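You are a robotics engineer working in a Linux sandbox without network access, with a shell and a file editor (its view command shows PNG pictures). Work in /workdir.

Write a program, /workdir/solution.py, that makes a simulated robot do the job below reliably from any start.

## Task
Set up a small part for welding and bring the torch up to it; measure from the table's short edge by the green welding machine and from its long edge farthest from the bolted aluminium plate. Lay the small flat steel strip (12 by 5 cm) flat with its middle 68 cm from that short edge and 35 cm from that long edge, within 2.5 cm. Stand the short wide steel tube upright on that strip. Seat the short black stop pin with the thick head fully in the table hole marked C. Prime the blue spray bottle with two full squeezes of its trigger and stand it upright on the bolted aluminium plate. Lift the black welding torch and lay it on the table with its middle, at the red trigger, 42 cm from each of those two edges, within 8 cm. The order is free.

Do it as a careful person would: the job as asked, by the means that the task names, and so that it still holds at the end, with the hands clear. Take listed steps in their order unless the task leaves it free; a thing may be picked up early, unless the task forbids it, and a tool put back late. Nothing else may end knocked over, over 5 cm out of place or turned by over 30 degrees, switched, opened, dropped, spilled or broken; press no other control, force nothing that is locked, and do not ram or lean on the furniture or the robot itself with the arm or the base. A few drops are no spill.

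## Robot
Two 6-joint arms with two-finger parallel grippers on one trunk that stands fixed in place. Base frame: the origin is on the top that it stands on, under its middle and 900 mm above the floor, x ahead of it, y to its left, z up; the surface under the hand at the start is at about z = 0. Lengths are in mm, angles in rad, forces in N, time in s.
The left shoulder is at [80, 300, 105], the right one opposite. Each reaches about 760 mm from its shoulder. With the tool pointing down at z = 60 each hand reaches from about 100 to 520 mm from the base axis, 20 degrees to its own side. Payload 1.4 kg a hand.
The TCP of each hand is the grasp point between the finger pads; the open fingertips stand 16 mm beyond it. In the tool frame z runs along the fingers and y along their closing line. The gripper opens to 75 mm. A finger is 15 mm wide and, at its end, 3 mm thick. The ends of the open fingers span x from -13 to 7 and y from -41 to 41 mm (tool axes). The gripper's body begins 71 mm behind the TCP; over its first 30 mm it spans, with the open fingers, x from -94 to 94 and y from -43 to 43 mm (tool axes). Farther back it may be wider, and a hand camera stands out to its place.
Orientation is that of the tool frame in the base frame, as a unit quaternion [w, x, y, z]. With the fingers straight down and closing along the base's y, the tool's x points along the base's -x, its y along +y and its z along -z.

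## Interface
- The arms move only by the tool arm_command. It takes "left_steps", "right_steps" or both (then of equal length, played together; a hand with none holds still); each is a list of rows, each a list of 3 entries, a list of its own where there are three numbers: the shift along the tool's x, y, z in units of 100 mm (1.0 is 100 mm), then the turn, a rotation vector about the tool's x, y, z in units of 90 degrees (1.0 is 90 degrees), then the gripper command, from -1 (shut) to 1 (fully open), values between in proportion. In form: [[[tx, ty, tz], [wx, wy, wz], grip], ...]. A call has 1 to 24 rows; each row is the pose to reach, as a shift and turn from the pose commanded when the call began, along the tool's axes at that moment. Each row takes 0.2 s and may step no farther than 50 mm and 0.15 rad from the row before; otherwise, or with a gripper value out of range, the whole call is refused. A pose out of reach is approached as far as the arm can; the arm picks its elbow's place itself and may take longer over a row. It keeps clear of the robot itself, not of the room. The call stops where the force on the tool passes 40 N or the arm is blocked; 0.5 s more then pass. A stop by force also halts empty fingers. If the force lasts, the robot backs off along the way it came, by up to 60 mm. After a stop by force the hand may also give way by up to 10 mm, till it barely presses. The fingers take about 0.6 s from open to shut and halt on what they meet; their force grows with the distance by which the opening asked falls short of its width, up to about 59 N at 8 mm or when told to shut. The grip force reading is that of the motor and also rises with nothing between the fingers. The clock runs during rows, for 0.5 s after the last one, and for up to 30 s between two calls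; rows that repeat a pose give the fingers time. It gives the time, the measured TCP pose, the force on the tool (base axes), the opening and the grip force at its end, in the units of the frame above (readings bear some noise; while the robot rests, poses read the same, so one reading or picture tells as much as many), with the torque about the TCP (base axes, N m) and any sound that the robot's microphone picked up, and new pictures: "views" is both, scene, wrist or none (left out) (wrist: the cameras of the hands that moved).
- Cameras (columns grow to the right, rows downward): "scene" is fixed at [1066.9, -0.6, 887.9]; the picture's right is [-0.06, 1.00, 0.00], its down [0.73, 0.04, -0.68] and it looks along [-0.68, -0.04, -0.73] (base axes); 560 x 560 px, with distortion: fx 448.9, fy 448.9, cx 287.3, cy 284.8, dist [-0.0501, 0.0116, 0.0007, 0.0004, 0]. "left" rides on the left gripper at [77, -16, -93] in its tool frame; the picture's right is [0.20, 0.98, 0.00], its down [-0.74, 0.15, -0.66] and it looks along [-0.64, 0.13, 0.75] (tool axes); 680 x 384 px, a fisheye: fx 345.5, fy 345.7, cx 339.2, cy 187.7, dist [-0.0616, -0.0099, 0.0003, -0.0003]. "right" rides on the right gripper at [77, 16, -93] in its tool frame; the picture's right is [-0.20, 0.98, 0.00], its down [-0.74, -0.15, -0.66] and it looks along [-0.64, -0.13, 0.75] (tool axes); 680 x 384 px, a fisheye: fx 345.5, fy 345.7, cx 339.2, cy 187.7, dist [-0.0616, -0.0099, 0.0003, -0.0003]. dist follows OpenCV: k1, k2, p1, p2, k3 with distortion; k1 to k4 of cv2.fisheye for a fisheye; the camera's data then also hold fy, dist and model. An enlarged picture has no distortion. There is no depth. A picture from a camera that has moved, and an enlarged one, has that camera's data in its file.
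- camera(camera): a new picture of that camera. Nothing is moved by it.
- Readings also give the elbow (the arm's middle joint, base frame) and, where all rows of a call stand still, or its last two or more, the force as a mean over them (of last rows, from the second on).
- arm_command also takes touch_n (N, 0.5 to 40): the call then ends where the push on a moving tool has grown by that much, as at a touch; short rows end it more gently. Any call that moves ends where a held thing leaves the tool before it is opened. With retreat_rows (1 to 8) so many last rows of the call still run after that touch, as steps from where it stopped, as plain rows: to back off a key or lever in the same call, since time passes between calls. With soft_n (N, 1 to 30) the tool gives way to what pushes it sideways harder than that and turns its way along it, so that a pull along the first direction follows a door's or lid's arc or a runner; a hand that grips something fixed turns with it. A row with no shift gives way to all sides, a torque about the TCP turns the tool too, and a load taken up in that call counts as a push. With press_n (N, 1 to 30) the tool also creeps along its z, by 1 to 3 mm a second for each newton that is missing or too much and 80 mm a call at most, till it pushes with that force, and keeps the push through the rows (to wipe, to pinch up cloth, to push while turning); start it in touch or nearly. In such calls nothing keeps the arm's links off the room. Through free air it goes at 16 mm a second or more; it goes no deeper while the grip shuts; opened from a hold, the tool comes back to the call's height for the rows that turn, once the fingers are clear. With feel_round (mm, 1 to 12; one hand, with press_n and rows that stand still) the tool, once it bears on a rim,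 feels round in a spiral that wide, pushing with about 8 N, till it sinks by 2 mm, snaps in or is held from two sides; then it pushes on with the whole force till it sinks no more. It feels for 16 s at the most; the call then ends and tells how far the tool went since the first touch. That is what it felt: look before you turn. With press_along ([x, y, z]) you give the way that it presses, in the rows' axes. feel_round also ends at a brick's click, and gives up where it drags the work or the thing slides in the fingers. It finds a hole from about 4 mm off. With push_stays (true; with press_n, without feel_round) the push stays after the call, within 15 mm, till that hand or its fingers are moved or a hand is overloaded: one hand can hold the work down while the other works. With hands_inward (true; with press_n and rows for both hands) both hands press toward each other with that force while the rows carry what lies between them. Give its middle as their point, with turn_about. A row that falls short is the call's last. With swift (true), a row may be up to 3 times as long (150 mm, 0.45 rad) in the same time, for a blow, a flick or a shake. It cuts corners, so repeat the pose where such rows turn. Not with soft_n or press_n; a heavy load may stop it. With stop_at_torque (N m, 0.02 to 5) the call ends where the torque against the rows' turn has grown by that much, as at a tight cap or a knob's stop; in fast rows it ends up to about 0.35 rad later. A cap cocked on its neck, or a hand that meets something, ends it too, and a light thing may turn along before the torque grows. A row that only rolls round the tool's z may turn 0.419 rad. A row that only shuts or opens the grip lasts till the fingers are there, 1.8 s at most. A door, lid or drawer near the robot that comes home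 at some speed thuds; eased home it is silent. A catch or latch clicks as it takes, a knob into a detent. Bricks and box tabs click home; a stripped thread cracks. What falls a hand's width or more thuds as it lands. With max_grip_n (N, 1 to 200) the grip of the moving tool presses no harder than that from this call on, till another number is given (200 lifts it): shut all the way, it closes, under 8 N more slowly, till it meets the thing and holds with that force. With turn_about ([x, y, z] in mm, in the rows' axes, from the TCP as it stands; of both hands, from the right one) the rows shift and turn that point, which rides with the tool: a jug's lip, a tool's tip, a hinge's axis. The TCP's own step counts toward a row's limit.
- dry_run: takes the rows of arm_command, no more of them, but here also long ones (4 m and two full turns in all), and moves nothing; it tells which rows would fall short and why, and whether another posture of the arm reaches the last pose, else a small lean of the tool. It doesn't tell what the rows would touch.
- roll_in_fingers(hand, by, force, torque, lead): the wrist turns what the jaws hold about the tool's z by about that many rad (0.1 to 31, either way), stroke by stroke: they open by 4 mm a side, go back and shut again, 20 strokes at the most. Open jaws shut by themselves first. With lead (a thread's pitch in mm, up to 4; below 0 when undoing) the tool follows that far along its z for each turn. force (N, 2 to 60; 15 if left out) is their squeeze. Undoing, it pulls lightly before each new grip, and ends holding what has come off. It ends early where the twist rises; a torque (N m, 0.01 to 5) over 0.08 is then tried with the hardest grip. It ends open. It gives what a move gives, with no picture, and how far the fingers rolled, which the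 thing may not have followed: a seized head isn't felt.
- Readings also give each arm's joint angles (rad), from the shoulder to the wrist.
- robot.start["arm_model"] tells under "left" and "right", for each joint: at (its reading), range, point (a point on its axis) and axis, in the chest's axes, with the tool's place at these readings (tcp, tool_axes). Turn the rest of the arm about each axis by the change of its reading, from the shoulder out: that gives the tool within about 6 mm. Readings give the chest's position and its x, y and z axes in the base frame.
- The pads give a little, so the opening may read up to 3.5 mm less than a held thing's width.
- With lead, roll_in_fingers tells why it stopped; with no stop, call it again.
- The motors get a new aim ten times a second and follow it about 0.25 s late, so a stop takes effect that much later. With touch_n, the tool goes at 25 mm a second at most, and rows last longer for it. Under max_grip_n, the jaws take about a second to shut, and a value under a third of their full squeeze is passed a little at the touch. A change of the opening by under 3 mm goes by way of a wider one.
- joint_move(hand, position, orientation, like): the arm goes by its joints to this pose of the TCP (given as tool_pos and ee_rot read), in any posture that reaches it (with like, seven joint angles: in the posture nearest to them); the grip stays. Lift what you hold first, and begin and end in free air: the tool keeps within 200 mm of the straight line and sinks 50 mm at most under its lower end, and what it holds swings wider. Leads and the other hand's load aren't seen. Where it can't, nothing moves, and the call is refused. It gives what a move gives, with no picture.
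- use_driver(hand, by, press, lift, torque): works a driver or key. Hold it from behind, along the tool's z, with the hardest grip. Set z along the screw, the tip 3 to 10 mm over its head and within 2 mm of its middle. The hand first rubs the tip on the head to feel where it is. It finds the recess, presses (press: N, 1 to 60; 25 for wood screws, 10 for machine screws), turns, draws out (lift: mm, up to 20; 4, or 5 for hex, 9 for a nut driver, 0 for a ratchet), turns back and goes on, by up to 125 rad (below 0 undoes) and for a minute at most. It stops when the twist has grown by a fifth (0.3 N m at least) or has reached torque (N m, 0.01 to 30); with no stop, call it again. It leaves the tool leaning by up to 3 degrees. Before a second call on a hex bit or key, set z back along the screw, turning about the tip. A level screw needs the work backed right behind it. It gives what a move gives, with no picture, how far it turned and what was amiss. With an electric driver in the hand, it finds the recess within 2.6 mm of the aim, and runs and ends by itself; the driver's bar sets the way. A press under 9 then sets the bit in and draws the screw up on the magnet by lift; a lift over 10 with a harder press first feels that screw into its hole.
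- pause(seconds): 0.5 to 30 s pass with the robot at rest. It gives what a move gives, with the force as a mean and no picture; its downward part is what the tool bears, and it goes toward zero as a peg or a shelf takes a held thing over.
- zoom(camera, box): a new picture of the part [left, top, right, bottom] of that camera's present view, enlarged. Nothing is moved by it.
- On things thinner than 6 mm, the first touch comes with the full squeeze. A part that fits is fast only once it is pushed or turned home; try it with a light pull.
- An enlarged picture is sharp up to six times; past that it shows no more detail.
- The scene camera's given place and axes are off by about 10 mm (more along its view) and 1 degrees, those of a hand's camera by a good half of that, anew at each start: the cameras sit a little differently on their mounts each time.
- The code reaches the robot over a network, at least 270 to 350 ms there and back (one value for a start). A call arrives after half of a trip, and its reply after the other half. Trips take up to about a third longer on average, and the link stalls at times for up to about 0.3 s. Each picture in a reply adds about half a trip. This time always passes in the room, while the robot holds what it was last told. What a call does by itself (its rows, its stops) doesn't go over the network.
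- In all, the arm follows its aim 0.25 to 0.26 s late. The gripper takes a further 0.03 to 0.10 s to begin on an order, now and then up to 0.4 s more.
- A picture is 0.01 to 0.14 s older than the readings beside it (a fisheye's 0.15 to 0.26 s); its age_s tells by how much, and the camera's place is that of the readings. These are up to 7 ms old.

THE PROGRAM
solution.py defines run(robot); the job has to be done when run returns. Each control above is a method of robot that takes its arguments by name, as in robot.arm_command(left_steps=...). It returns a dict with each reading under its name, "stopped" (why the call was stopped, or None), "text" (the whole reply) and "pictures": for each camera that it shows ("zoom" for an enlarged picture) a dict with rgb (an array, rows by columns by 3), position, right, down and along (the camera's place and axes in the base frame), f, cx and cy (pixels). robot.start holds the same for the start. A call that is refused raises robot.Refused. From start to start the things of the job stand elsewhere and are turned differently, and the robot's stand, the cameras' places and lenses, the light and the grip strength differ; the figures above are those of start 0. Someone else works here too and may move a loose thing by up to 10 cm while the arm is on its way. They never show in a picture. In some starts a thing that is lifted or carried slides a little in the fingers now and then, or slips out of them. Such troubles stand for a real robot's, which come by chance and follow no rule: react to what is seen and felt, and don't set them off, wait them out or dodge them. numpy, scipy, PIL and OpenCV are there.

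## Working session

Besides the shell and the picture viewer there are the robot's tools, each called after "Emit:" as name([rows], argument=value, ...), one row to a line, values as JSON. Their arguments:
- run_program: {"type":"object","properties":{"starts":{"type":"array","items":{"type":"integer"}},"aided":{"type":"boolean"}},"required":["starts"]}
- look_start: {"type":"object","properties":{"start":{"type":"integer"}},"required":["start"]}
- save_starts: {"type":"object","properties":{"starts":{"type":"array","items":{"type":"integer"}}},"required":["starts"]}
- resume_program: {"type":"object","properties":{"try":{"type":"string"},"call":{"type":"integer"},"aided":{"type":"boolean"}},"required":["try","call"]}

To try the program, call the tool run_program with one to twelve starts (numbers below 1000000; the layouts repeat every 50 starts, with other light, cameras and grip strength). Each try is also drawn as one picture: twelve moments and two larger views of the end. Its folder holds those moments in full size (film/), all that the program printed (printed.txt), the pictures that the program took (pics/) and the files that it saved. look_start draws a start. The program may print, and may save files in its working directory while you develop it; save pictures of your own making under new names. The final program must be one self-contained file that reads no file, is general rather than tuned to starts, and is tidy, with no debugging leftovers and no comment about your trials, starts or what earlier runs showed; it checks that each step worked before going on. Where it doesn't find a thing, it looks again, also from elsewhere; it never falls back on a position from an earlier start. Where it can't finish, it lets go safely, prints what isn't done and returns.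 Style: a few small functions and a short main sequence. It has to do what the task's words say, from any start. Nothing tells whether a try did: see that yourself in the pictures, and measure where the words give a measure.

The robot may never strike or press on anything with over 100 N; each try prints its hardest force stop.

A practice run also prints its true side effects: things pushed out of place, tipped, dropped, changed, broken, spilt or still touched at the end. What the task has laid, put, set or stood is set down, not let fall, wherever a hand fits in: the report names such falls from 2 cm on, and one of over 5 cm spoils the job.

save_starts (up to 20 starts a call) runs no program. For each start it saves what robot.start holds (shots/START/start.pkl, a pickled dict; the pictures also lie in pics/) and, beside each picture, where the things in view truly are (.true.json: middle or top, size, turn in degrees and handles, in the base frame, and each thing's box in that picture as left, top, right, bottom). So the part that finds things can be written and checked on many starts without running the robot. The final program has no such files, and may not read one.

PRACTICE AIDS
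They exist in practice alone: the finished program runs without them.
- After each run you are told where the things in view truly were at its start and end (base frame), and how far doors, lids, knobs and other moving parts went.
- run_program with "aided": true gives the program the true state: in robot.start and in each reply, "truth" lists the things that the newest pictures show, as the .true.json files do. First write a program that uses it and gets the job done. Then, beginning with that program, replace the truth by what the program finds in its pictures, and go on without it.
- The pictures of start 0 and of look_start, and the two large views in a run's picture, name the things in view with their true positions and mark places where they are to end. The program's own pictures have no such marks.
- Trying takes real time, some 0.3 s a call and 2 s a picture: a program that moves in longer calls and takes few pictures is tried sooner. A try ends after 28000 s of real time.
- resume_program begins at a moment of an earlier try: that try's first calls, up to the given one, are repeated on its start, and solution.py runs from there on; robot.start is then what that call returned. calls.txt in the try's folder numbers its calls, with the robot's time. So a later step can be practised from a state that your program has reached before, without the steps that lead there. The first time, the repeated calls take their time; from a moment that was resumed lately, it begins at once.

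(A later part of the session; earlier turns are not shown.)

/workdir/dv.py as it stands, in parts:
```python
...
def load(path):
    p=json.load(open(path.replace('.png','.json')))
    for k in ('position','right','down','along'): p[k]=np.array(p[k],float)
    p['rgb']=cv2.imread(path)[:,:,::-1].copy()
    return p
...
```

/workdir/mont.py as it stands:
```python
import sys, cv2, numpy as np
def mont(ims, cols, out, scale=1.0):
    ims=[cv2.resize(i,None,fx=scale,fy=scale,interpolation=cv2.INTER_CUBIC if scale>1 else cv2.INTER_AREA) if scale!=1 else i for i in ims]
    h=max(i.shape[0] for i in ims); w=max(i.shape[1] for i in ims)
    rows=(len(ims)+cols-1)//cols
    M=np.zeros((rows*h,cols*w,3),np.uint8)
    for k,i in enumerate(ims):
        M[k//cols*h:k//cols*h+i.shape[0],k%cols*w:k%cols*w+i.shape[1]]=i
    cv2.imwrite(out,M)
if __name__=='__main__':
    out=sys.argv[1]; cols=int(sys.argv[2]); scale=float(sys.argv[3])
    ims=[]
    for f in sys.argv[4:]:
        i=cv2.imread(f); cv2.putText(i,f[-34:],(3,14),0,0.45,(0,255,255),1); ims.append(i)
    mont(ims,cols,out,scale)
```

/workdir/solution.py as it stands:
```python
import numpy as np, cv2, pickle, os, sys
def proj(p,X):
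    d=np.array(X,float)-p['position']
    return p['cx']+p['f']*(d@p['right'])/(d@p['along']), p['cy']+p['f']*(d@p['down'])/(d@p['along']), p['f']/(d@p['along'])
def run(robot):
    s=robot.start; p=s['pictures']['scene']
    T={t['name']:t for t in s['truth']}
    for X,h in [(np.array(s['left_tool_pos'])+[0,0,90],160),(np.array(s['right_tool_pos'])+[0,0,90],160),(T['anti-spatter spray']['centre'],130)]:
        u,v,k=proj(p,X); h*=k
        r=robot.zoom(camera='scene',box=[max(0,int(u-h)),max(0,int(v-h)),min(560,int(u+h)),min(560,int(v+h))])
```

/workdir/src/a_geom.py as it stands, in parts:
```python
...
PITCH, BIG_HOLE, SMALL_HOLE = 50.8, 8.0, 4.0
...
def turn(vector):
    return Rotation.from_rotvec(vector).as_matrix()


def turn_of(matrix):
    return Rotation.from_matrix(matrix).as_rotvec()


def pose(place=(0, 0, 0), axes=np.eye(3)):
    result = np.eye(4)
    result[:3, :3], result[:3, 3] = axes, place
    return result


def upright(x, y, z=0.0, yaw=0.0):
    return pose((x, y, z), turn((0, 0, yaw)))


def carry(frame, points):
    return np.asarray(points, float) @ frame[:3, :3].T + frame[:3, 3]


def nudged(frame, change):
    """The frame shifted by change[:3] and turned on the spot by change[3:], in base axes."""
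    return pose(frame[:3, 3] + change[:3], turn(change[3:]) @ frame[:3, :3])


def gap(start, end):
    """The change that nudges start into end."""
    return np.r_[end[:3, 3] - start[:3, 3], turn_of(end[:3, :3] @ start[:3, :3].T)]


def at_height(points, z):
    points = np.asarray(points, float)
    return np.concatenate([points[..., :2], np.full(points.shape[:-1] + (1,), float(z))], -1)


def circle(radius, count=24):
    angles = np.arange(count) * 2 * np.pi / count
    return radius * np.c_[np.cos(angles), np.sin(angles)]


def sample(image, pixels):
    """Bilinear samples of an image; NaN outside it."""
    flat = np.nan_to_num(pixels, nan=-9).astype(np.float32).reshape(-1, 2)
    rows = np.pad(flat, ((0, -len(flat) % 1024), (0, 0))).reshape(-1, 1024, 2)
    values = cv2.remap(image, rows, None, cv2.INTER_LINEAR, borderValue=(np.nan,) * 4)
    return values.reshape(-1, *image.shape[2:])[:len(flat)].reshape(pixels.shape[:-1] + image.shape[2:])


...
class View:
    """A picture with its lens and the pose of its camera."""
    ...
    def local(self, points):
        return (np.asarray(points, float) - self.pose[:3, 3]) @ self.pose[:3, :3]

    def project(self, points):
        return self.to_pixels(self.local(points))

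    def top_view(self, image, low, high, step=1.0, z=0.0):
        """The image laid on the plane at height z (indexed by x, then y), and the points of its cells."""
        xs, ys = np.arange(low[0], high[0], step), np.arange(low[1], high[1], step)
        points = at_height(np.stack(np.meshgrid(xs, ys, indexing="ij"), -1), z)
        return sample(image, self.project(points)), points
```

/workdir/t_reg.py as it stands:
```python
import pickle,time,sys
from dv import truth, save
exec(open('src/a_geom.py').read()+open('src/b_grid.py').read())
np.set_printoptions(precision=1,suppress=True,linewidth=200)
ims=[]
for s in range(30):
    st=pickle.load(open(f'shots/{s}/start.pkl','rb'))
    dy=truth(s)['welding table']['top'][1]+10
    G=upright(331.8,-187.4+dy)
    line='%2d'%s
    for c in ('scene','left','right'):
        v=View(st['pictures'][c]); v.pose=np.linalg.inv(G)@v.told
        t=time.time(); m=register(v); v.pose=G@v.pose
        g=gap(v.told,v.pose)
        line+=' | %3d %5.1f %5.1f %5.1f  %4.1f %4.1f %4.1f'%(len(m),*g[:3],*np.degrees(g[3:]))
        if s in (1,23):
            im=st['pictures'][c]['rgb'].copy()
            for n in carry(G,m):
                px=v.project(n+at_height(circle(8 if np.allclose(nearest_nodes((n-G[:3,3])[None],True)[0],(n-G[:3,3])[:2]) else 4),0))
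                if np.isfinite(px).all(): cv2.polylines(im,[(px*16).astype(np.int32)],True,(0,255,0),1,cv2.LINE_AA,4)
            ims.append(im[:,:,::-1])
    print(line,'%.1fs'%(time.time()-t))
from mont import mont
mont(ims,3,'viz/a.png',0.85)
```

View /workdir/viz/a.png

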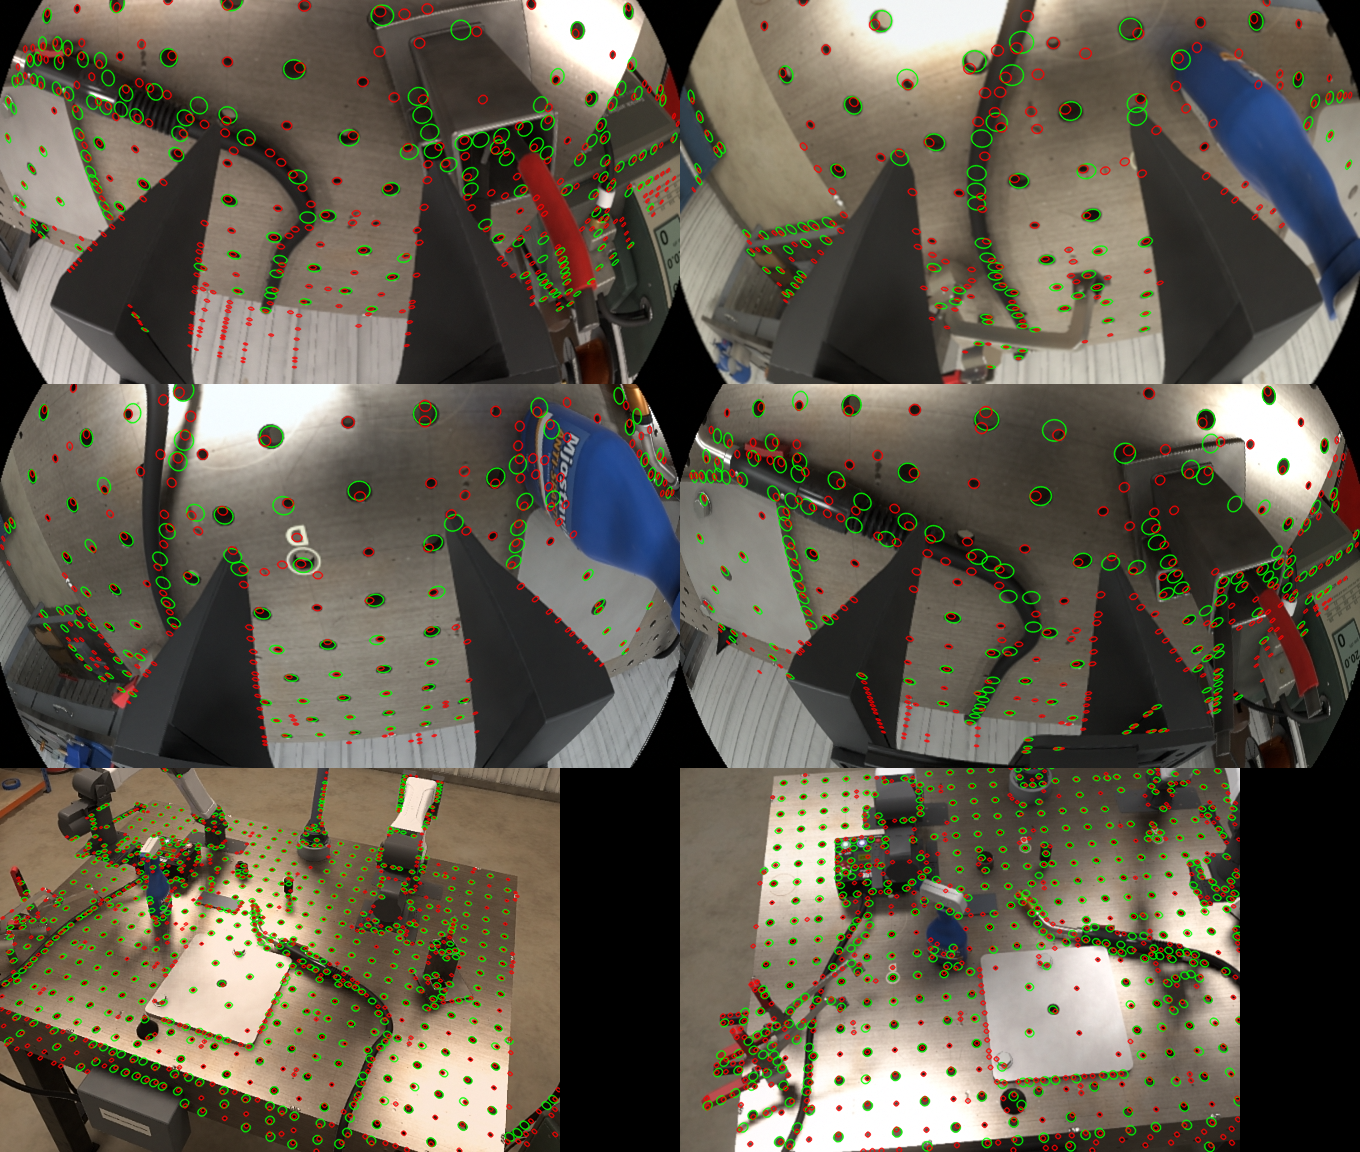

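```bash
cd /workdir; cat > src/b_grid.py <<'E'


# ---------------------------------------------------------------- the grid of holes

def rim_response(flat, radius):
    """How well a dark disc of this radius (in cells) fits at each cell of a top view."""
    along_x, along_y = (np.nan_to_num(g) for g in np.gradient(flat))
    weight = 1 / (np.hypot(along_x, along_y) + 0.06)
    reach = np.arange(-int(radius) - 3, int(radius) + 4)
    x, y = np.meshgrid(reach, reach, indexing="ij")
    distance = np.hypot(x, y) + 1e-6
    ring = np.exp(-0.5 * ((distance - radius) / 0.8) ** 2)
    ring /= ring.sum() * distance
    return (cv2.filter2D(along_x * weight, -1, (ring * x).astype(np.float32))
            + cv2.filter2D(along_y * weight, -1, (ring * y).astype(np.float32)))


def peaks_of(response, least, apart):
    """Cells (with fractions) of the local maxima."""
    peaks = (response == ndimage.maximum_filter(response, apart)) & (response > least)
    i, j = np.array(np.nonzero(peaks[1:-1, 1:-1])) + 1
    sides = (response[i - 1, j], response[i + 1, j]), (response[i, j - 1], response[i, j + 1])
    shifts = [0.5 * (a - b) / np.minimum(a + b - 2 * response[i, j], -1e-6) for a, b in sides]
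    return np.c_[i + shifts[0], j + shifts[1]]


def find_holes(view):
    """Middles of the holes in view, by the view's present pose, and which of them are big."""
    eye, ahead = view.pose[:3, 3], view.pose[:3, 2]
    half = np.clip(2.4 * eye[2], 350, 800)
    low = eye[:2] + ahead[:2] * eye[2] / max(-ahead[2], 0.6) - half
    flat, _ = view.top_view(view.log.mean(2), low, low + 2 * half)
    holes, big = [], []
    for radius in (BIG_HOLE, SMALL_HOLE):
        cells = peaks_of(rim_response(flat, radius), 0.2, 21)
        core, middle, rim, around = (sample(flat, (cells[:, None] + circle(r))[..., ::-1]) for r in (2, 6, 9, radius + 7))
        level = np.median(around, 1)
        depth = level - np.minimum(core.mean(1), middle.mean(1))
        alone = (depth > 0.12) & (level - around.min(1) < 0.55 * depth) & (level - rim.mean(1) < 0.55 * depth)
        wide = level - middle.mean(1) > 0.55 * depth
        near = np.linalg.norm(cells + low - eye[:2], axis=1) < 3.5 * eye[2]
        holes += list(cells[alone & near & (wide == (radius == BIG_HOLE))] + low)
        big += [radius == BIG_HOLE] * (len(holes) - len(big))
    return at_height(np.reshape(holes, (-1, 2)), 0), np.array(big, bool)


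def on_table(eye, rays):
    return eye[:2] - rays[..., :2] * eye[2] / np.minimum(rays[..., 2:], -1e-3)


def grid_locks(view, holes, yaws, count=6):
    """Camera poses, near the present one, that put these holes on a square grid through the origin."""
    eye = view.pose[:3, 3]
    reach = np.linalg.norm(holes - eye, axis=1)
    rays = holes[np.argsort(reach)[:70]] - eye
    tilts = np.radians(np.linspace(-1, 1, 15) * (8 if eye[2] < 600 else 3.5))
    turns = turn(np.array(list(product(tilts, tilts, yaws))))
    rays = rays @ turns.transpose(0, 2, 1)
    rises = np.array([-18, -12, -6, 0, 6, 12, 18])
    waves = [on_table(eye + (0, 0, rise), rays).astype(np.float32) * np.float32(2 * np.pi / PITCH) for rise in rises]
    sums = np.array([np.cos(wave).sum(1) + 1j * np.sin(wave).sum(1) for wave in waves])
    order = np.argsort(-np.abs(sums).sum(2), axis=None)[:count]
    return [pose(eye + (*(-np.angle(sums[r, t]) * PITCH / (2 * np.pi)), rises[r]), turns[t] @ view.pose[:3, :3])
            for r, t in zip(*np.unravel_index(order, sums.shape[:2]))]


def fit_to_holes(start, rays, slack):
    """Refine a camera pose on rays to holes (camera axes); gives the pose, the holes' nodes and which fit."""
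    rays = rays / np.linalg.norm(rays, axis=1, keepdims=True)
    hits = on_table(start[:3, 3], rays @ start[:3, :3].T)
    nodes = at_height(np.round(hits / PITCH) * PITCH, 0)
    near = np.linalg.norm(hits - nodes[:, :2], axis=1) < slack

    def misses(change):
        frame = nudged(start, change)
        to_nodes = nodes - frame[:3, 3]
        distance = np.linalg.norm(to_nodes, axis=1, keepdims=True)
        return (to_nodes / distance - rays @ frame[:3, :3].T) / (0.0015 + 0.25 / distance)

    fit = least_squares(lambda change: np.r_[misses(change)[near].ravel(), change[:3] / 30, change[3:] / 0.15],
                        np.zeros(6), loss="soft_l1" if slack > 5 else "cauchy", x_scale=[1, 1, 1, 0.004, 0.004, 0.004])
    return nudged(start, fit.x), nodes, np.linalg.norm(misses(fit.x), axis=1) < 1.5


def register(view, yaws=np.radians(np.arange(-7.5, 7.6, 1.5))):
    """Correct the view's pose on a grid with a big hole at the origin; gives the holes matched, none if it fails."""
    guess = view.pose
    holes, big = find_holes(view)
    if len(holes) < 8:
        return holes[:0]
    rays = view.local(holes)
    fits = [fit_to_holes(fit_to_holes(lock, rays, 12)[0], rays, 5) for lock in grid_locks(view, holes, yaws)]
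    view.pose = max(fits, key=lambda fit: fit[2].sum())[0]
    holes, big = find_holes(view)
    rays = view.local(holes)
    found, nodes, fitting = fit_to_holes(fit_to_holes(view.pose, rays, 5)[0], rays, 3)
    odd = np.mean(np.r_[(np.round(nodes.sum(1) / PITCH) % 2 == big)[fitting], 0.5]) > 0.5
    shifts = [PITCH * np.array([i, j, 0]) for i, j in product(range(-2, 3), repeat=2) if (i + j) % 2 == odd]
    shift = min(shifts, key=lambda s: np.linalg.norm(found[:3, 3] + s - guess[:3, 3]))
    found[:3, 3] += shift
    good = fitting.sum() >= max(9, 0.4 * len(holes)) and np.linalg.norm(gap(guess, found)[:3]) < 36
    view.pose = found if good else guess
    return nodes[fitting] + shift if good else holes[:0]
E
sed -i 's/^        if s in (1,23):/        if False:/; s/^mont(.*//' t_reg.py; python3 t_reg.py
```

```text
 0 | 280  14.1  -5.4   7.7   1.6 -1.0  0.0 |  50   4.0  -4.0   1.6  -0.6  1.7  0.4 |  75   1.9   1.3   9.1   2.4  2.0 -2.6 2.0s
 1 | 288  -4.1   0.0  -9.7  -0.4  1.7 -0.3 |  52   3.0  -3.9   8.5   2.0  2.6 -0.2 |  65  11.4   2.4  -4.1   2.1 -0.1 -1.3 1.3s
 2 | 296  -2.6  -5.1  -3.2   0.9 -1.0  0.7 |  37   3.0   8.1 -18.7  -0.7 -4.4 -0.9 |  50  -0.5  -4.6 -11.4  -1.8 -3.3  1.5 1.4s
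 3 | 252  -3.1  -5.2  -8.3  -0.1  0.6 -1.0 |  49   1.5  -2.4   3.8  -0.9  0.3  1.8 |  55   1.8  10.9 -11.6  -3.1 -3.7 -1.8 1.3s
 4 | 246  -0.8  10.9   2.9   0.1  0.1 -0.2 |  46  -1.7   6.5  -6.1   3.4 -1.3 -3.9 |  71  -6.3  -2.6  -3.9   0.4 -2.5  3.1 1.4s
 5 | 285   2.1  -1.3  -3.9   0.9  0.7 -0.6 |  41   4.2   7.0  -6.4  -0.2  3.3 -3.4 |  52  -6.0   7.4  10.8   1.3 -1.5 -4.4 1.4s
 6 | 268  -3.4   5.2  -9.3  -0.9 -0.3 -0.2 |  39  -3.9   3.6  -9.4   2.1 -3.5 -3.6 |  71  -1.3  -2.1  10.3   3.1  0.2 -3.0 2.0s
 7 | 320   3.5   1.5   2.8  -0.1 -0.8  1.4 |  35  13.4   3.4   2.0   0.3  2.1 -0.9 |  72  11.9  -4.7  -6.6   0.1  1.6  0.3 1.3s
 8 | 251  -1.9  -3.9  -7.4  -0.9 -0.2 -0.8 |  43   4.9   3.5  -3.1   0.4  1.4 -4.2 |  57  -0.1   4.0   6.7  -2.3  0.8 -0.7 1.3s
 9 | 284  -0.6   4.3  -9.1   0.1  0.5  0.8 |  39   9.8   1.6   3.8   0.1  3.0 -3.5 |  35  21.1   6.8 -13.6  -1.7  1.8 -4.6 1.2s
10 | 270   1.5  -5.3   2.2  -0.5  0.4 -0.3 |  47   3.5  10.2 -14.2  -0.6 -3.3 -2.8 |  65  -3.3  -7.4  -7.3   0.7 -2.4  1.7 1.3s
11 | 286   1.3   5.4  -1.0  -0.8 -0.7 -0.4 |  42   5.8  -1.0   3.9  -1.6  2.5  1.3 |  61  -3.9  -1.1   0.8   1.2 -1.6 -2.1 1.2s
12 | 304  -4.3 -13.5  -2.8   0.4 -0.1  0.2 |  40  -2.4  -4.2   6.3   0.6 -1.6 -0.0 |  58   0.2  -6.6  11.4  -2.0  2.2  3.4 1.4s
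13 | 274   7.8  16.2   6.3   0.2  0.5 -0.3 |  45  -7.4  -1.7   1.1   0.9 -2.7  3.1 |  63   5.9  -4.5  -1.8  -3.3  0.1  1.9 1.4s
14 | 325  -8.2 -25.8  -7.1   1.0  0.5 -0.8 |  48  -4.6  -1.3   1.6  -0.2  0.1  1.3 |  38   6.8   4.8  -5.6   2.0  1.6 -3.8 1.3s
15 | 292   9.6   4.3  10.8  -0.6 -0.7  0.4 |  39   3.4   7.0  -2.7  -4.1 -1.2 -0.4 |  77   0.1  -2.4   0.4   2.6  1.7 -0.1 1.4s
16 | 312  -3.6  -9.1 -13.1   0.2 -1.2  0.1 |  53   3.8   5.7  -9.2   0.3 -0.7 -2.0 |  50   5.2   3.3  -3.3   2.0  1.7 -5.0 1.2s
17 | 273  -1.9   1.2   8.0   0.4 -0.6 -0.0 |  43  -1.9  -0.1  10.1   0.6  1.2  1.1 |  59  13.3  -4.9  -5.6   0.5  3.9  2.5 1.3s
18 | 259 -11.3  -1.7  -4.1  -0.5  0.0  0.3 |  45  -4.4  -3.9   9.9  -1.7 -2.0  1.2 |  69  -0.8   0.1  -8.1   0.2 -1.0 -0.9 1.4s
19 | 260  -5.6   8.1 -11.2  -0.5 -0.6 -0.5 |  44   1.7   3.0  -3.7   2.9  1.4 -2.0 |  71   6.7  -2.6  -1.4   3.4  1.5  2.6 1.3s
20 | 270 -11.5 -12.3  -2.2  -0.2 -0.8 -0.2 |  38  -2.0  -8.1  -4.0   2.1 -3.5  0.6 |  41   8.9  -3.4  -6.8  -1.6  1.2  1.0 1.2s
21 | 283 -13.5  -9.0 -13.1   0.2 -0.8 -0.2 |  51  -0.3  -4.5  -3.8  -1.0 -2.2  0.8 |  37  -4.7   5.0  11.4   1.6  0.6 -1.8 1.4s
22 | 262  -1.3  -1.8 -10.2  -0.2 -0.0 -0.0 |  39   5.8  -3.0  -5.4   1.6 -2.4 -0.9 |  45  -7.5  -6.4  -1.0   0.9 -0.8  0.2 1.2s
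23 | 233   5.5   4.1  -7.9   0.2  0.7  0.3 |  54  -1.8   5.4   7.6   0.2  1.9 -2.6 |  56   6.6  -6.6   2.4  -2.3  2.3 -1.3 1.3s
24 | 259   4.9  -0.2   2.8   0.7 -0.1  1.1 |  55  -5.2   2.1   6.2   0.5  0.0 -0.1 |  56   2.5   1.9   2.8  -1.2  2.0 -2.5 1.2s
25 | 246 -12.9  -2.6  -5.4   1.0  0.2  0.4 |  51   2.0   0.2   0.3   0.6  1.4 -1.2 |  29  -4.0  -5.3   3.1   1.6 -2.6 -2.4 1.6s
26 | 285   2.6   6.8  15.7   0.8 -0.6  1.0 |  43   3.4  10.7  -2.9  -0.5  1.1 -3.4 |  70  -4.2   1.2   4.7  -0.1 -2.4 -1.3 1.4s
27 | 269   1.4  -9.1  -8.3  -0.0  0.2  0.2 |  38  -4.6   6.9 -11.3  -1.3 -3.1  1.7 |  58   4.6   6.8   4.4   1.5  1.6 -3.0 1.3s
28 | 251   2.0   1.9  -4.3  -0.1 -0.4 -0.0 |  44  -3.2   3.5   3.2  -1.2 -0.8 -1.0 |  76 -10.8   7.1  17.2  -0.0  1.0 -0.1 1.4s
29 | 277   4.7   1.4   7.6   0.7  0.2 -0.3 |  41   9.4   8.0  -6.4   0.6  0.8 -4.6 |  43 -12.2   2.4  -3.0  -1.4 -2.4  1.1 1.5s
```

```bash
cd /workdir; cat > src/c_kin.py <<'E'


# ---------------------------------------------------------------- the arm's joints

SHOULDER, UPPER_ARM, FOREARM, WRIST, FINGERS = (20, 0, 105), (0, 0, 264), (-60, 0, 245), (0, 0, 74), (43.5, 0, 166.5)
JOINT_AXES = np.eye(3)[[2, 1, 1, 1, 0, 2]]
JOINT_LOW = np.array([-2.5, -1.53, 0.04, -1.535, -1.535, -2.055])
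JOINT_HIGH = np.array([2.5, 2.05, 3.05, 1.535, 1.535, 2.055])


def links(side, joints):
    """Poses of the arm's links from the shoulder out; the last is the tool's. side is 1 for left, -1 for right."""
    frames, frame = [], pose((60, 300 * side, 0))
    for spin, link in zip(turn(JOINT_AXES * np.asarray(joints)[:, None]),
                          (SHOULDER, UPPER_ARM, FOREARM, WRIST, (0, 0, 0), FINGERS)):
        frame = frame @ pose(spin @ link, spin)
        frames.append(frame)
    return frames


def joints_for(side, tool):
    """Joint angles that reach this tool pose with the elbow up, or None."""
    wrist = carry(tool, -np.array(FINGERS)) - (60, 300 * side, 0)
    swing = np.arctan2(wrist[1], wrist[0])
    axes = turn((0, 0, -swing)) @ tool[:3, :3]
    pitch = np.arctan2(axes[0, 2], axes[2, 2]) % (2 * np.pi)
    bend = -np.arcsin(np.clip(axes[1, 2], -1, 1))
    roll = np.arctan2(axes[1, 0], axes[1, 1])
    out = np.hypot(*wrist[:2]) - SHOULDER[0] - WRIST[2] * np.sin(pitch)
    up = wrist[2] - SHOULDER[2] - WRIST[2] * np.cos(pitch)
    upper, fore = UPPER_ARM[2], np.hypot(FOREARM[0], FOREARM[2])
    cosine = (out ** 2 + up ** 2 - upper ** 2 - fore ** 2) / (2 * upper * fore)
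    if abs(cosine) > 1:
        return None
    fold = np.arccos(cosine)
    shoulder = np.arctan2(out, up) - np.arctan2(fore * np.sin(fold), upper + fore * cosine)
    elbow = fold - np.arctan2(FOREARM[0], FOREARM[2])
    return np.array([swing, shoulder, elbow, pitch - shoulder - elbow, bend, roll])


def joint_room(joints):
    return -1.0 if joints is None else min((joints - JOINT_LOW).min(), (JOINT_HIGH - joints).min())


def tool_axes(heading, lean=0.0, roll=0.0):
    """Fingers down and closing across the heading, then leaned forward along it and rolled."""
    return turn((0, 0, heading)) @ turn((0, np.pi - lean, 0)) @ turn((0, 0, roll))
E
cat > src/x_exp.py <<'E'

import pickle
np.set_printoptions(precision=1,suppress=True,linewidth=200)
class H:
    def __init__(s,robot,name):
        s.robot=robot; s.name=name; s.side=1 if name=='left' else -1; s.take(robot.start); s.grip=1; s.cmd=s.read.copy()
    def take(s,r):
        s.r=r; w,x,y,z=r[s.name+'_ee_rot']
        s.read=pose(r[s.name+'_tool_pos'],Rotation.from_quat([x,y,z,w]).as_matrix())
        q=np.array(r[s.name+'_joint angles']); s.q=np.array([-s.side*q[0],q[1],q[3],q[4],-s.side*(q[5]-np.pi/2),-s.side*q[6]])
    def play(s,poses,**kw):
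        for k in range(0,len(poses),24):
            rel=[np.linalg.inv(s.cmd)@p for p in poses[k:k+24]]
            rows=[[(p[:3,3]/100).tolist(),(turn_of(p[:3,:3])/(np.pi/2)).tolist(),s.grip] for p in rel]
            r=s.robot.arm_command(**{s.name+'_steps':rows},**kw); s.take(r); s.cmd=poses[k:k+24][-1]
            if r['stopped'] or any('out of reach' in k for k in r): print(r['text'])
    def goto(s,T,step=35,**kw):
        a=joints_for(s.side,s.cmd); b=joints_for(s.side,T)
        assert joint_room(b)>0,b
        n=1
        while True:
            P=[links(s.side,a+(b-a)*t)[-1] for t in np.linspace(0,1,n+1)]
            g=np.array([gap(p,q) for p,q in zip(P,P[1:])])
            if np.linalg.norm(g[:,:3],axis=1).max()<step and np.linalg.norm(g[:,3:],axis=1).max()<0.13*step/35: break
            n+=1
        s.play(P[1:],**kw)
    def err(s):
        g=gap(s.cmd,s.read); return np.r_[g[:3],np.degrees(g[3:])]
def zoom_at(robot,v,X,h):
    u=v.project(X); k=v.focus[0]/v.local(X)[2]*h
    return robot.zoom(camera='scene',box=[int(u[0]-k),int(u[1]-k),int(u[0]+k),int(u[1]+k)])['pictures']['zoom']
def run(robot):
    L=H(robot,'left'); log=[]
    v=View(robot.start['pictures']['scene'])
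    X=np.array([330,130,230.]); d=v.pose[:3,3]-X; el=np.arctan2(d[2],np.hypot(d[0],d[1])); az=np.arctan2(d[1],d[0])
    L.goto(pose((330,200,160),tool_axes(0,0.3)))
    for lean,roll in ((el,0),(el,np.pi/2),(el+np.pi/2,0)):
        for grip in (1,-1):
            L.grip=grip
            L.goto(pose(X+((150,0,100) if lean>1.5 else (0,0,0)),tool_axes(az,lean,roll))); L.play([L.cmd]*4,views='wrist'); print(L.err())
            log.append(dict(cmd=L.cmd,read=L.read,q=L.q,pic=L.r['pictures']['left'],zoom=zoom_at(robot,v,carry(L.read,(-20,0,-90)),165)))
    L.grip=1
    L.goto(pose((330,200,160),tool_axes(0,0.3)))
    track=[]
    for P,ax in [((330,200,120),(0,0,0)),((330,200,70),(0,0,0)),((250,200,70),(0,0,0)),((250,130,70),(0,0,0)),((250,130,70),(0.8,0,0)),((250,130,70),(-0.8,0,0)),((200,150,70),(0,0,0)),((200,150,30),(0,0,0)),((200,150,130),(0,0,0)),((300,250,130),(0,0,0)),((300,250,200),(0,.5,0)),((400,150,200),(0,.8,0)),((500,100,170),(-.4,1.3,0)),((450,100,100),(0,0,0))]:
        L.goto(pose(P,tool_axes(*ax))); e0=L.err(); L.play([L.cmd]*2,views='wrist'); print(P,e0,L.err(),L.r['left_contact_force'],gap(L.read,links(1,L.q)[-1])[:3])
        track.append(dict(cmd=L.cmd,read=L.read,q=L.q,pic=L.r['pictures']['left']))
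    L.goto(pose((300,150,70),tool_axes(0)))
    for ax in range(3):
        for dlt in [2,2,2,2,-2,-2,-2,-2,-2,-2,-2,-2,2,2,2,2]:
            c=np.zeros(6); c[ax]=dlt; L.play([nudged(L.cmd,c)]); print(ax,L.cmd[:3,3],L.read[:3,3],L.err()[3:],L.r['left_contact_force'])
    pickle.dump((log,track),open('log.pkl','wb'))
E
cat src/a_geom.py src/b_grid.py src/c_kin.py src/x_exp.py > solution.py
python3 - <<'E'
exec(open('/workdir/solution.py').read())
for s in (0,1,2,7):
  st=pickle.load(open(f'/workdir/shots/{s}/start.pkl','rb'))
  for n,side in (('left',1),('right',-1)):
    m=st['arm_model'][n]; err=[]
    for t in range(20):
        q=np.array(m['at'])+np.random.uniform(-.6,.6,7); q[2]=0
        T=pose(np.array(m['tcp'])+(0,0,105),np.array(m['tool_axes']).T)
        for j in range(6,-1,-1):
            R=turn(np.array(m['axis'][j])*(q[j]-m['at'][j])); p=np.array(m['point'][j])+(0,0,105)
            T=pose(p-R@p,R)@T
        qq=np.array([-side*q[0],q[1],q[3],q[4],-side*(q[5]-np.pi/2),-side*q[6]])
        F=links(side,qq)[-1]; g=gap(T,F); err.append(np.r_[g[:3],np.degrees(g[3:]),np.abs(joints_for(side,F)-qq).max()])
    print(s,n,np.abs(err).max(0))
E
```

```text
0 left [0.6 0.4 0.6 0.  0.  0.  0. ]
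0 right [0.6 0.4 0.6 0.  0.  0.  0. ]
1 left [0.5 0.4 0.5 0.  0.  0.  0. ]
1 right [0.4 0.4 0.5 0.  0.  0.  0. ]
2 left [0.5 0.4 0.6 0.  0.  0.  0. ]
2 right [0.5 0.4 0.5 0.  0.  0.  0. ]
7 left [0.5 0.4 0.5 0.  0.  0.  0. ]
7 right [0.5 0.4 0.6 0.  0.  0.  0. ]
```

Emit:
run_program(starts=[1])

```text
start 1: the program crashed; ended at 20 s after 13 calls; force stops 0; side effects: none; picture: runs/006_start1/film.png
truly, at the start (base frame, mm): welding torch middle [404.0, 38.0, 17.0], turned 118.0 degrees; welding table top [300.0, -60.0, 0.0], turned -90.0 degrees; short stop pin middle [230.0, -50.0, 32.0], turned -90.0 degrees; fixture hole marked C top [332.0, -237.0, -22.0], turned -90.0 degrees; steel coupon middle [343.0, -212.0, 3.0], turned 0.0 degrees; tube offcut middle [151.0, -193.0, 15.0], turned 2.0 degrees; anti-spatter spray middle [394.0, -356.0, 112.0], turned 156.0 degrees; anti-spatter spray trigger middle [422.0, -369.0, 180.0], turned to -0.0 degrees (shut 0.0, open 20.0); aluminium adapter plate top [596.0, -76.0, 13.0], turned -90.0 degrees; pliers handle middle [420.0, 372.0, 125.0], turned to 0.1 degrees (shut 0.0, open 24.0); welding pliers middle [390.0, 380.0, 107.0], turned -13.0 degrees; torch nozzle middle [337.0, -103.0, 17.0], turned 118.0 degrees; steel tool stand middle [403.0, 391.0, 59.0], turned -58.0 degrees; pendant power switch middle [262.0, -364.0, 64.0], turned to 12.0 degrees (shut -12.0, open 12.0); torch trigger middle [414.0, 41.0, 17.0], turned to -0.0 degrees (shut 0.0, open 9.0); voltage trim knob middle [222.0, -364.0, 71.0], turned to -0.0 degrees (shut -90.0, open 90.0)
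truly, at the end (base frame, mm): welding torch middle [404.0, 38.0, 17.0], turned 118.0 degrees; welding table top [300.0, -60.0, 0.0], turned -90.0 degrees; short stop pin middle [230.0, -50.0, 32.0], turned -90.0 degrees; fixture hole marked C top [332.0, -237.0, -22.0], turned -90.0 degrees; steel coupon middle [343.0, -212.0, 3.0], turned 0.0 degrees; tube offcut middle [151.0, -193.0, 15.0], turned 2.0 degrees; anti-spatter spray middle [394.0, -356.0, 112.0], turned 156.0 degrees; anti-spatter spray trigger middle [422.0, -369.0, 180.0], turned to -0.0 degrees (shut 0.0, open 20.0); aluminium adapter plate top [596.0, -76.0, 13.0], turned -90.0 degrees; torch nozzle middle [337.0, -103.0, 17.0], turned 118.0 degrees; pendant power switch middle [262.0, -364.0, 64.0], turned to 12.0 degrees (shut -12.0, open 12.0); voltage trim knob middle [222.0, -364.0, 71.0], turned to -0.0 degrees (shut -90.0, open 90.0); torch trigger middle [414.0, 41.0, 17.0], turned to -0.0 degrees (shut 0.0, open 9.0); welding pliers middle [390.0, 380.0, 107.0], turned -13.0 degrees; low bench clamp pad middle [509.0, -449.0, 88.0], turned to -0.0 degrees (shut -25.0, open 35.0); pliers handle middle [420.0, 372.0, 125.0], turned to 0.1 degrees (shut 0.0, open 24.0)
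truly, parts that move: anti-spatter spray trigger turns from 0 (shut) to 20 (open) degrees: -0 at the start, -0 to -0 on the way, -0 at the end; pliers handle turns from 0 (shut) to 24 (open) degrees: 0.1 at the start, 0.1 to 0.1 on the way, 0.1 at the end; pendant power switch turns from -12 (shut) to 12 (open) degrees: 12 at the start, 12 to 12 on the way, 12 at the end; torch trigger turns from 0 (shut) to 9 (open) degrees: -0 at the start, -0 to -0 on the way, -0 at the end; voltage trim knob turns from -90 (shut) to 90 (open) degrees: -0 at the start, -0 to -0 on the way, -0 at the end; low bench clamp pad turns from -25 (shut) to 35 (open) degrees: -0 at the start, -0 to -0 on the way, -0 at the end
[-2.   1.4 -1.4  0.2  0.5 -0.3]
[-1.1  1.5 -0.6 -0.1  0.2 -0.1]
[-0.5 -0.1 -0.8 -0.3  0.3  0.1]
[-0.1 -0.5 -0.  -0.3  0.1  0. ]
Traceback (most recent call last):
  File "solution.py", line 304, in run
    L.goto(pose(X+((150,0,100) if lean>1.5 else (0,0,0)),tool_axes(az,lean,roll))); L.play([L.cmd]*4,views='wrist'); print(L.err())
    ~~~~~~^^^^^^^^^^^^^^^^^^^^^^^^^^^^^^^^^^^^^^^^^^^^^^^^^^^^^^^^^^^^^^^^^^^^^^^^
  File "solution.py", line 283, in goto
    assert joint_room(b)>0,b
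           ^^^^^^^^^^^^^^^
AssertionError: [-0.5  0.1  2.4 -1.6 -0.3  0.3]
```

```bash
cd /workdir; sed -i 's/(el+np.pi\/2,0)/(0.15+np.pi\/2,0)/; s/((150,0,100) if/((200,0,80) if/' src/x_exp.py; cat src/a_geom.py src/b_grid.py src/c_kin.py src/x_exp.py > solution.py; python3 - <<'E'
exec(open('/workdir/solution.py').read())
for P,ax in [((530,130,310),(0,1.72,0)),((330,200,120),(0,0,0)),((330,200,70),(0,0,0)),((250,200,70),(0,0,0)),((250,130,70),(0,0,0)),((250,130,70),(0.8,0,0)),((250,130,70),(-0.8,0,0)),((200,150,70),(0,0,0)),((200,150,30),(0,0,0)),((200,150,130),(0,0,0)),((300,250,130),(0,0,0)),((300,250,200),(0,.5,0)),((400,150,200),(0,.8,0)),((500,100,170),(-.4,1.3,0)),((450,100,100),(0,0,0))]:
    print(P,joint_room(joints_for(1,pose(P,tool_axes(*ax)))))
E
```

```text
(530, 130, 310) 0.9106465355830295
(330, 200, 120) 0.21353260402931418
(330, 200, 70) 0.40838550930179585
(250, 200, 70) 0.43742272234135293
(250, 130, 70) 0.43425821638780127
(250, 130, 70) 0.4382354849102097
(250, 130, 70) 0.43023810139412566
(200, 150, 70) 0.4320449713356387
(200, 150, 30) 0.6036164722253792
(200, 150, 130) 0.18908041212920268
(300, 250, 130) 0.19658889649681366
(300, 250, 200) 0.37279601219036285
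(400, 150, 200) 0.7889464002740036
(500, 100, 170) 0.8960071994704699
(450, 100, 100) -0.18649453394312965
```

Emit:
run_program(starts=[1])

```text
start 1: the program crashed; ended at 76 s after 46 calls; force stops 0; side effects: none; picture: runs/007_start1/film.png
truly, at the start (base frame, mm): welding torch middle [404.0, 38.0, 17.0], turned 118.0 degrees; welding table top [300.0, -60.0, 0.0], turned -90.0 degrees; short stop pin middle [230.0, -50.0, 32.0], turned -90.0 degrees; fixture hole marked C top [332.0, -237.0, -22.0], turned -90.0 degrees; steel coupon middle [343.0, -212.0, 3.0], turned 0.0 degrees; tube offcut middle [151.0, -193.0, 15.0], turned 2.0 degrees; anti-spatter spray middle [394.0, -356.0, 112.0], turned 156.0 degrees; anti-spatter spray trigger middle [422.0, -369.0, 180.0], turned to -0.0 degrees (shut 0.0, open 20.0); aluminium adapter plate top [596.0, -76.0, 13.0], turned -90.0 degrees; pliers handle middle [420.0, 372.0, 125.0], turned to 0.1 degrees (shut 0.0, open 24.0); welding pliers middle [390.0, 380.0, 107.0], turned -13.0 degrees; torch nozzle middle [337.0, -103.0, 17.0], turned 118.0 degrees; steel tool stand middle [403.0, 391.0, 59.0], turned -58.0 degrees; pendant power switch middle [262.0, -364.0, 64.0], turned to 12.0 degrees (shut -12.0, open 12.0); torch trigger middle [414.0, 41.0, 17.0], turned to -0.0 degrees (shut 0.0, open 9.0); voltage trim knob middle [222.0, -364.0, 71.0], turned to -0.0 degrees (shut -90.0, open 90.0)
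truly, at the end (base frame, mm): welding torch middle [404.0, 38.0, 17.0], turned 118.0 degrees; welding table top [300.0, -60.0, 0.0], turned -90.0 degrees; short stop pin middle [230.0, -50.0, 32.0], turned -90.0 degrees; fixture hole marked C top [332.0, -237.0, -22.0], turned -90.0 degrees; steel coupon middle [343.0, -212.0, 3.0], turned 0.0 degrees; tube offcut middle [151.0, -193.0, 15.0], turned 2.0 degrees; anti-spatter spray middle [394.0, -356.0, 112.0], turned 156.0 degrees; anti-spatter spray trigger middle [422.0, -369.0, 180.0], turned to -0.0 degrees (shut 0.0, open 20.0); aluminium adapter plate top [596.0, -76.0, 13.0], turned -90.0 degrees; torch nozzle middle [337.0, -103.0, 17.0], turned 118.0 degrees; torch trigger middle [414.0, 41.0, 17.0], turned to -0.0 degrees (shut 0.0, open 9.0); pendant power switch middle [262.0, -364.0, 64.0], turned to 12.0 degrees (shut -12.0, open 12.0); voltage trim knob middle [222.0, -364.0, 71.0], turned to -0.0 degrees (shut -90.0, open 90.0); low bench clamp pad middle [509.0, -449.0, 88.0], turned to -0.0 degrees (shut -25.0, open 35.0); control pendant middle [231.0, -425.0, 33.0], turned -88.0 degrees; pliers handle middle [420.0, 372.0, 125.0], turned to 0.1 degrees (shut 0.0, open 24.0)
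truly, parts that move: anti-spatter spray trigger turns from 0 (shut) to 20 (open) degrees: -0 at the start, -0 to -0 on the way, -0 at the end; pliers handle turns from 0 (shut) to 24 (open) degrees: 0.1 at the start, 0.1 to 0.1 on the way, 0.1 at the end; pendant power switch turns from -12 (shut) to 12 (open) degrees: 12 at the start, 12 to 12 on the way, 12 at the end; torch trigger turns from 0 (shut) to 9 (open) degrees: -0 at the start, -0 to -0 on the way, -0 at the end; voltage trim knob turns from -90 (shut) to 90 (open) degrees: -0 at the start, -0 to -0 on the way, -0 at the end; low bench clamp pad turns from -25 (shut) to 35 (open) degrees: -0 at the start, -0 to -0 on the way, -0 at the end; emergency stop button slides from 0 (shut) to 5 (open) mm: 0 at the start, 0 to 0 on the way, 0 at the end; arc enable button slides from 0 (shut) to 2 (open) mm: -0 at the start, -0 to -0 on the way, -0 at the end
[-2.1  1.4 -1.3  0.2  0.3 -0.4]
[-1.6  1.9 -0.8 -0.1  0.2 -0.1]
[-0.5  0.3 -0.6 -0.   0.2  0. ]
[-0.3 -0.8  0.3  0.1  0.1  0.1]
[-0.7  1.7  1.   0.4  0.1 -0.1]
[-0.6  2.1  1.1  0.2  0.1 -0.1]
(330, 200, 120) [-0.8  0.3  0.9  0.1 -0.5  0.2] [-0.6  0.3  1.   0.1 -0.5  0.2] [-3.3, 0.8, -2.2] [ 0.5 -0.2 -0.4]
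(330, 200, 70) [ 1.8  0.   0.7  0.2 -0.5  0.2] [ 1.6  0.1  0.7  0.2 -0.3  0.2] [-0.2, -1.2, 1.8] [ 0.2 -0.1 -0.6]
(250, 200, 70) [ 0.5  0.9 -0.3  0.2  0.  -0.2] [ 0.2  1.  -0.6  0.3  0.  -0.2] [2.7, -0.9, 0.0] [ 0.5 -0.1 -0.1]
(250, 130, 70) [-1.6 -0.1  1.6 -0.1 -0.5 -0.3] [-1.3 -0.1  1.2 -0.1 -0.3 -0.2] [-2.4, 1.9, 0.3] [ 0.1  0.  -0.1]
(250, 130, 70) [-1.1 -0.4  0.   0.3  0.2 -0.3] [-1.1 -0.2  0.2  0.3  0.2 -0.3] [0.4, -1.8, -1.5] [ 0.6  0.5 -0.3]
(250, 130, 70) [-0.7  0.6 -0.2 -0.2 -0.2  0.4] [-0.7  0.6 -0.1 -0.2 -0.2  0.4] [-0.8, 1.6, 0.4] [ 0.3  0.1 -0.6]
(200, 150, 70) [-0.2 -0.4 -0.1  0.3  0.2 -0.2] [-0.4 -0.3 -0.1  0.3  0.3 -0.2] [1.4, -0.8, 0.5] [ 0.4 -0.3 -0.7]
(200, 150, 30) [-0.9  0.2  0.7  0.1  0.  -0.1] [-1.1  0.3  0.7  0.1  0.1 -0.1] [-0.7, -0.8, 1.5] [ 0.3  0.3 -0.6]
(200, 150, 130) [ 1.3 -0.5 -1.7  0.2  0.2 -0.2] [ 1.3 -0.5 -1.   0.2  0.1 -0.1] [-0.4, 0.2, -0.7] [ 0.6  0.1 -0.4]
(300, 250, 130) [ 1.8 -0.5  0.6  0.3 -0.3  0.2] [ 1.9 -0.5  0.6  0.3 -0.3  0.2] [-3.6, 1.0, -1.2] [ 0.8  0.2 -0.4]
(300, 250, 200) [-1.5  0.5  0.  -0.3  0.5 -0.2] [-1.6  0.5  0.  -0.3  0.5 -0.2] [0.9, -0.1, 1.8] [0.5 0.1 0.2]
(400, 150, 200) [-1.9 -0.2 -0.5  0.2  0.7 -0.1] [-1.8  0.  -0.5  0.2  0.7 -0.1] [-1.2, 0.5, -0.3] [0.2 0.1 0.4]
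(500, 100, 170) [-0.5  0.1  1.2 -0.   0.1  0.1] [-0.5  0.2  1.1 -0.1  0.2  0.2] [-0.6, -0.6, 1.7] [ 0.2 -0.5 -0.2]
Traceback (most recent call last):
  File "solution.py", line 310, in run
    L.goto(pose(P,tool_axes(*ax))); e0=L.err(); L.play([L.cmd]*2,views='wrist'); print(P,e0,L.err(),L.r['left_contact_force'],gap(L.read,links(1,L.q)[-1])[:3])
    ~~~~~~^^^^^^^^^^^^^^^^^^^^^^^^
  File "solution.py", line 283, in goto
    assert joint_room(b)>0,b
           ^^^^^^^^^^^^^^^
AssertionError: [-0.4  1.   0.4  1.7 -0.  -0.4]
```

```bash
cd /workdir; ls runs/007_start1/pics/*.png | xargs -n1 basename | tr '\n' ' '; cat > t_grip.py <<'E'
import pickle,glob
from dv import truth, save, load
exec(open('src/a_geom.py').read()+open('src/b_grid.py').read()+open('src/c_kin.py').read())
np.set_printoptions(precision=2,suppress=True,linewidth=200)
st=pickle.load(open('shots/1/start.pkl','rb'))
def readpose(r,n):
    w,x,y,z=r[n+'_ee_rot']; return pose(r[n+'_tool_pos'],Rotation.from_quat([x,y,z,w]).as_matrix())
M=np.linalg.inv(readpose(st,'left'))@View(st['pictures']['left']).told; print(M)
G=upright(331.8,-237.4)
def reg(v):
    v.pose=np.linalg.inv(G)@v.told; m=register(v); v.pose=G@v.pose; return len(m)
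sc=View(st['pictures']['scene']); reg(sc)
D='runs/007_start1/pics/'
Z=sorted(glob.glob(D+'*zoom.png')); W=sorted(glob.glob(D+'*left.png'))[1:]
ims=[]
for k,(z,w) in enumerate(zip(Z,W)):
    vw=View(load(w)); n=reg(vw); T=vw.pose@np.linalg.inv(M)
    vz=View(load(z)); vz.pose=sc.pose
    im=cv2.resize(np.uint8(255*(vz.rgb/255)**0.6),None,fx=1.5,fy=1.5,interpolation=cv2.INTER_CUBIC)
    ax=[(1,2),(0,2),(0,1)][k//2]
    def P(a,b):
        p=np.zeros(3); p[ax[0]]=a; p[ax[1]]=b
        if k//2==2: p[2]=-71
        return tuple((vz.project(carry(T,p))*1.5+.25).astype(int).tolist())
    r0=range(-120,121,20); r1=range(-240,21,20) if k<4 else r0
    for a in r0:
        for b in r1: cv2.circle(im,P(a,b),1 if a and b else 2,(0,255,0) if a and b else (255,0,0),-1)
        cv2.putText(im,str(a),P(a-6,r1[-1]+10),0,.35,(255,255,0))
    for b in r1: cv2.putText(im,str(b),P(128,b),0,.35,(255,255,0))
    print(k,n); ims.append(im[:,:,::-1])
from mont import mont
mont([ims[i] for i in (0,2,1,3)],2,'viz/a.png',1)
mont([ims[i] for i in (4,5)],2,'viz/b.png',0.8)
rows=[]
for w in W:
    v=View(load(w)); n=reg(v); T=v.told@np.linalg.inv(M); g=gap(T,v.pose@np.linalg.inv(M))
    print(w[-12:],n,T[:3,3].round(),joints_for(1,T),g[:3],np.degrees(g[3:]))
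E
python3 t_grip.py
```

```text
000_left.png 000_right.png 000_scene.png 003_left.png 004_zoom.png 007_left.png 008_zoom.png 011_left.png 012_zoom.png 014_left.png 016_zoom.png 018_left.png 020_zoom.png 022_left.png 023_zoom.png 027_left.png 029_left.png 032_left.png 034_left.png 037_left.png 040_left.png 042_left.png 045_left.png 047_left.png 050_left.png 052_left.png 055_left.png 057_left.png [[  0.2   -0.74  -0.64  78.47]
 [  0.98   0.15   0.13 -16.38]
 [  0.    -0.66   0.75 -94.98]
 [  0.     0.     0.     1.  ]]
0 100
1 96
2 112
3 97Traceback (most recent call last):
  File "/workdir/t_grip.py", line 17, in <module>
    vw=View(load(w)); n=reg(vw); T=vw.pose@np.linalg.inv(M)
                        ~~~^^^^
  File "/workdir/t_grip.py", line 11, in reg
    v.pose=np.linalg.inv(G)@v.told; m=register(v); v.pose=G@v.pose; return len(m)
                                      ~~~~~~~~^^^
  File "<string>", line 202, in register
  File "<string>", line 150, in find_holes
  File "<string>", line 150, in <genexpr>
  File "<string>", line 66, in sample
cv2.error: OpenCV(4.12.0) /io/opencv/modules/imgproc/src/imgwarp.cpp:1703: error: (-215:Assertion failed) !_map1.empty() in function 'remap'
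```

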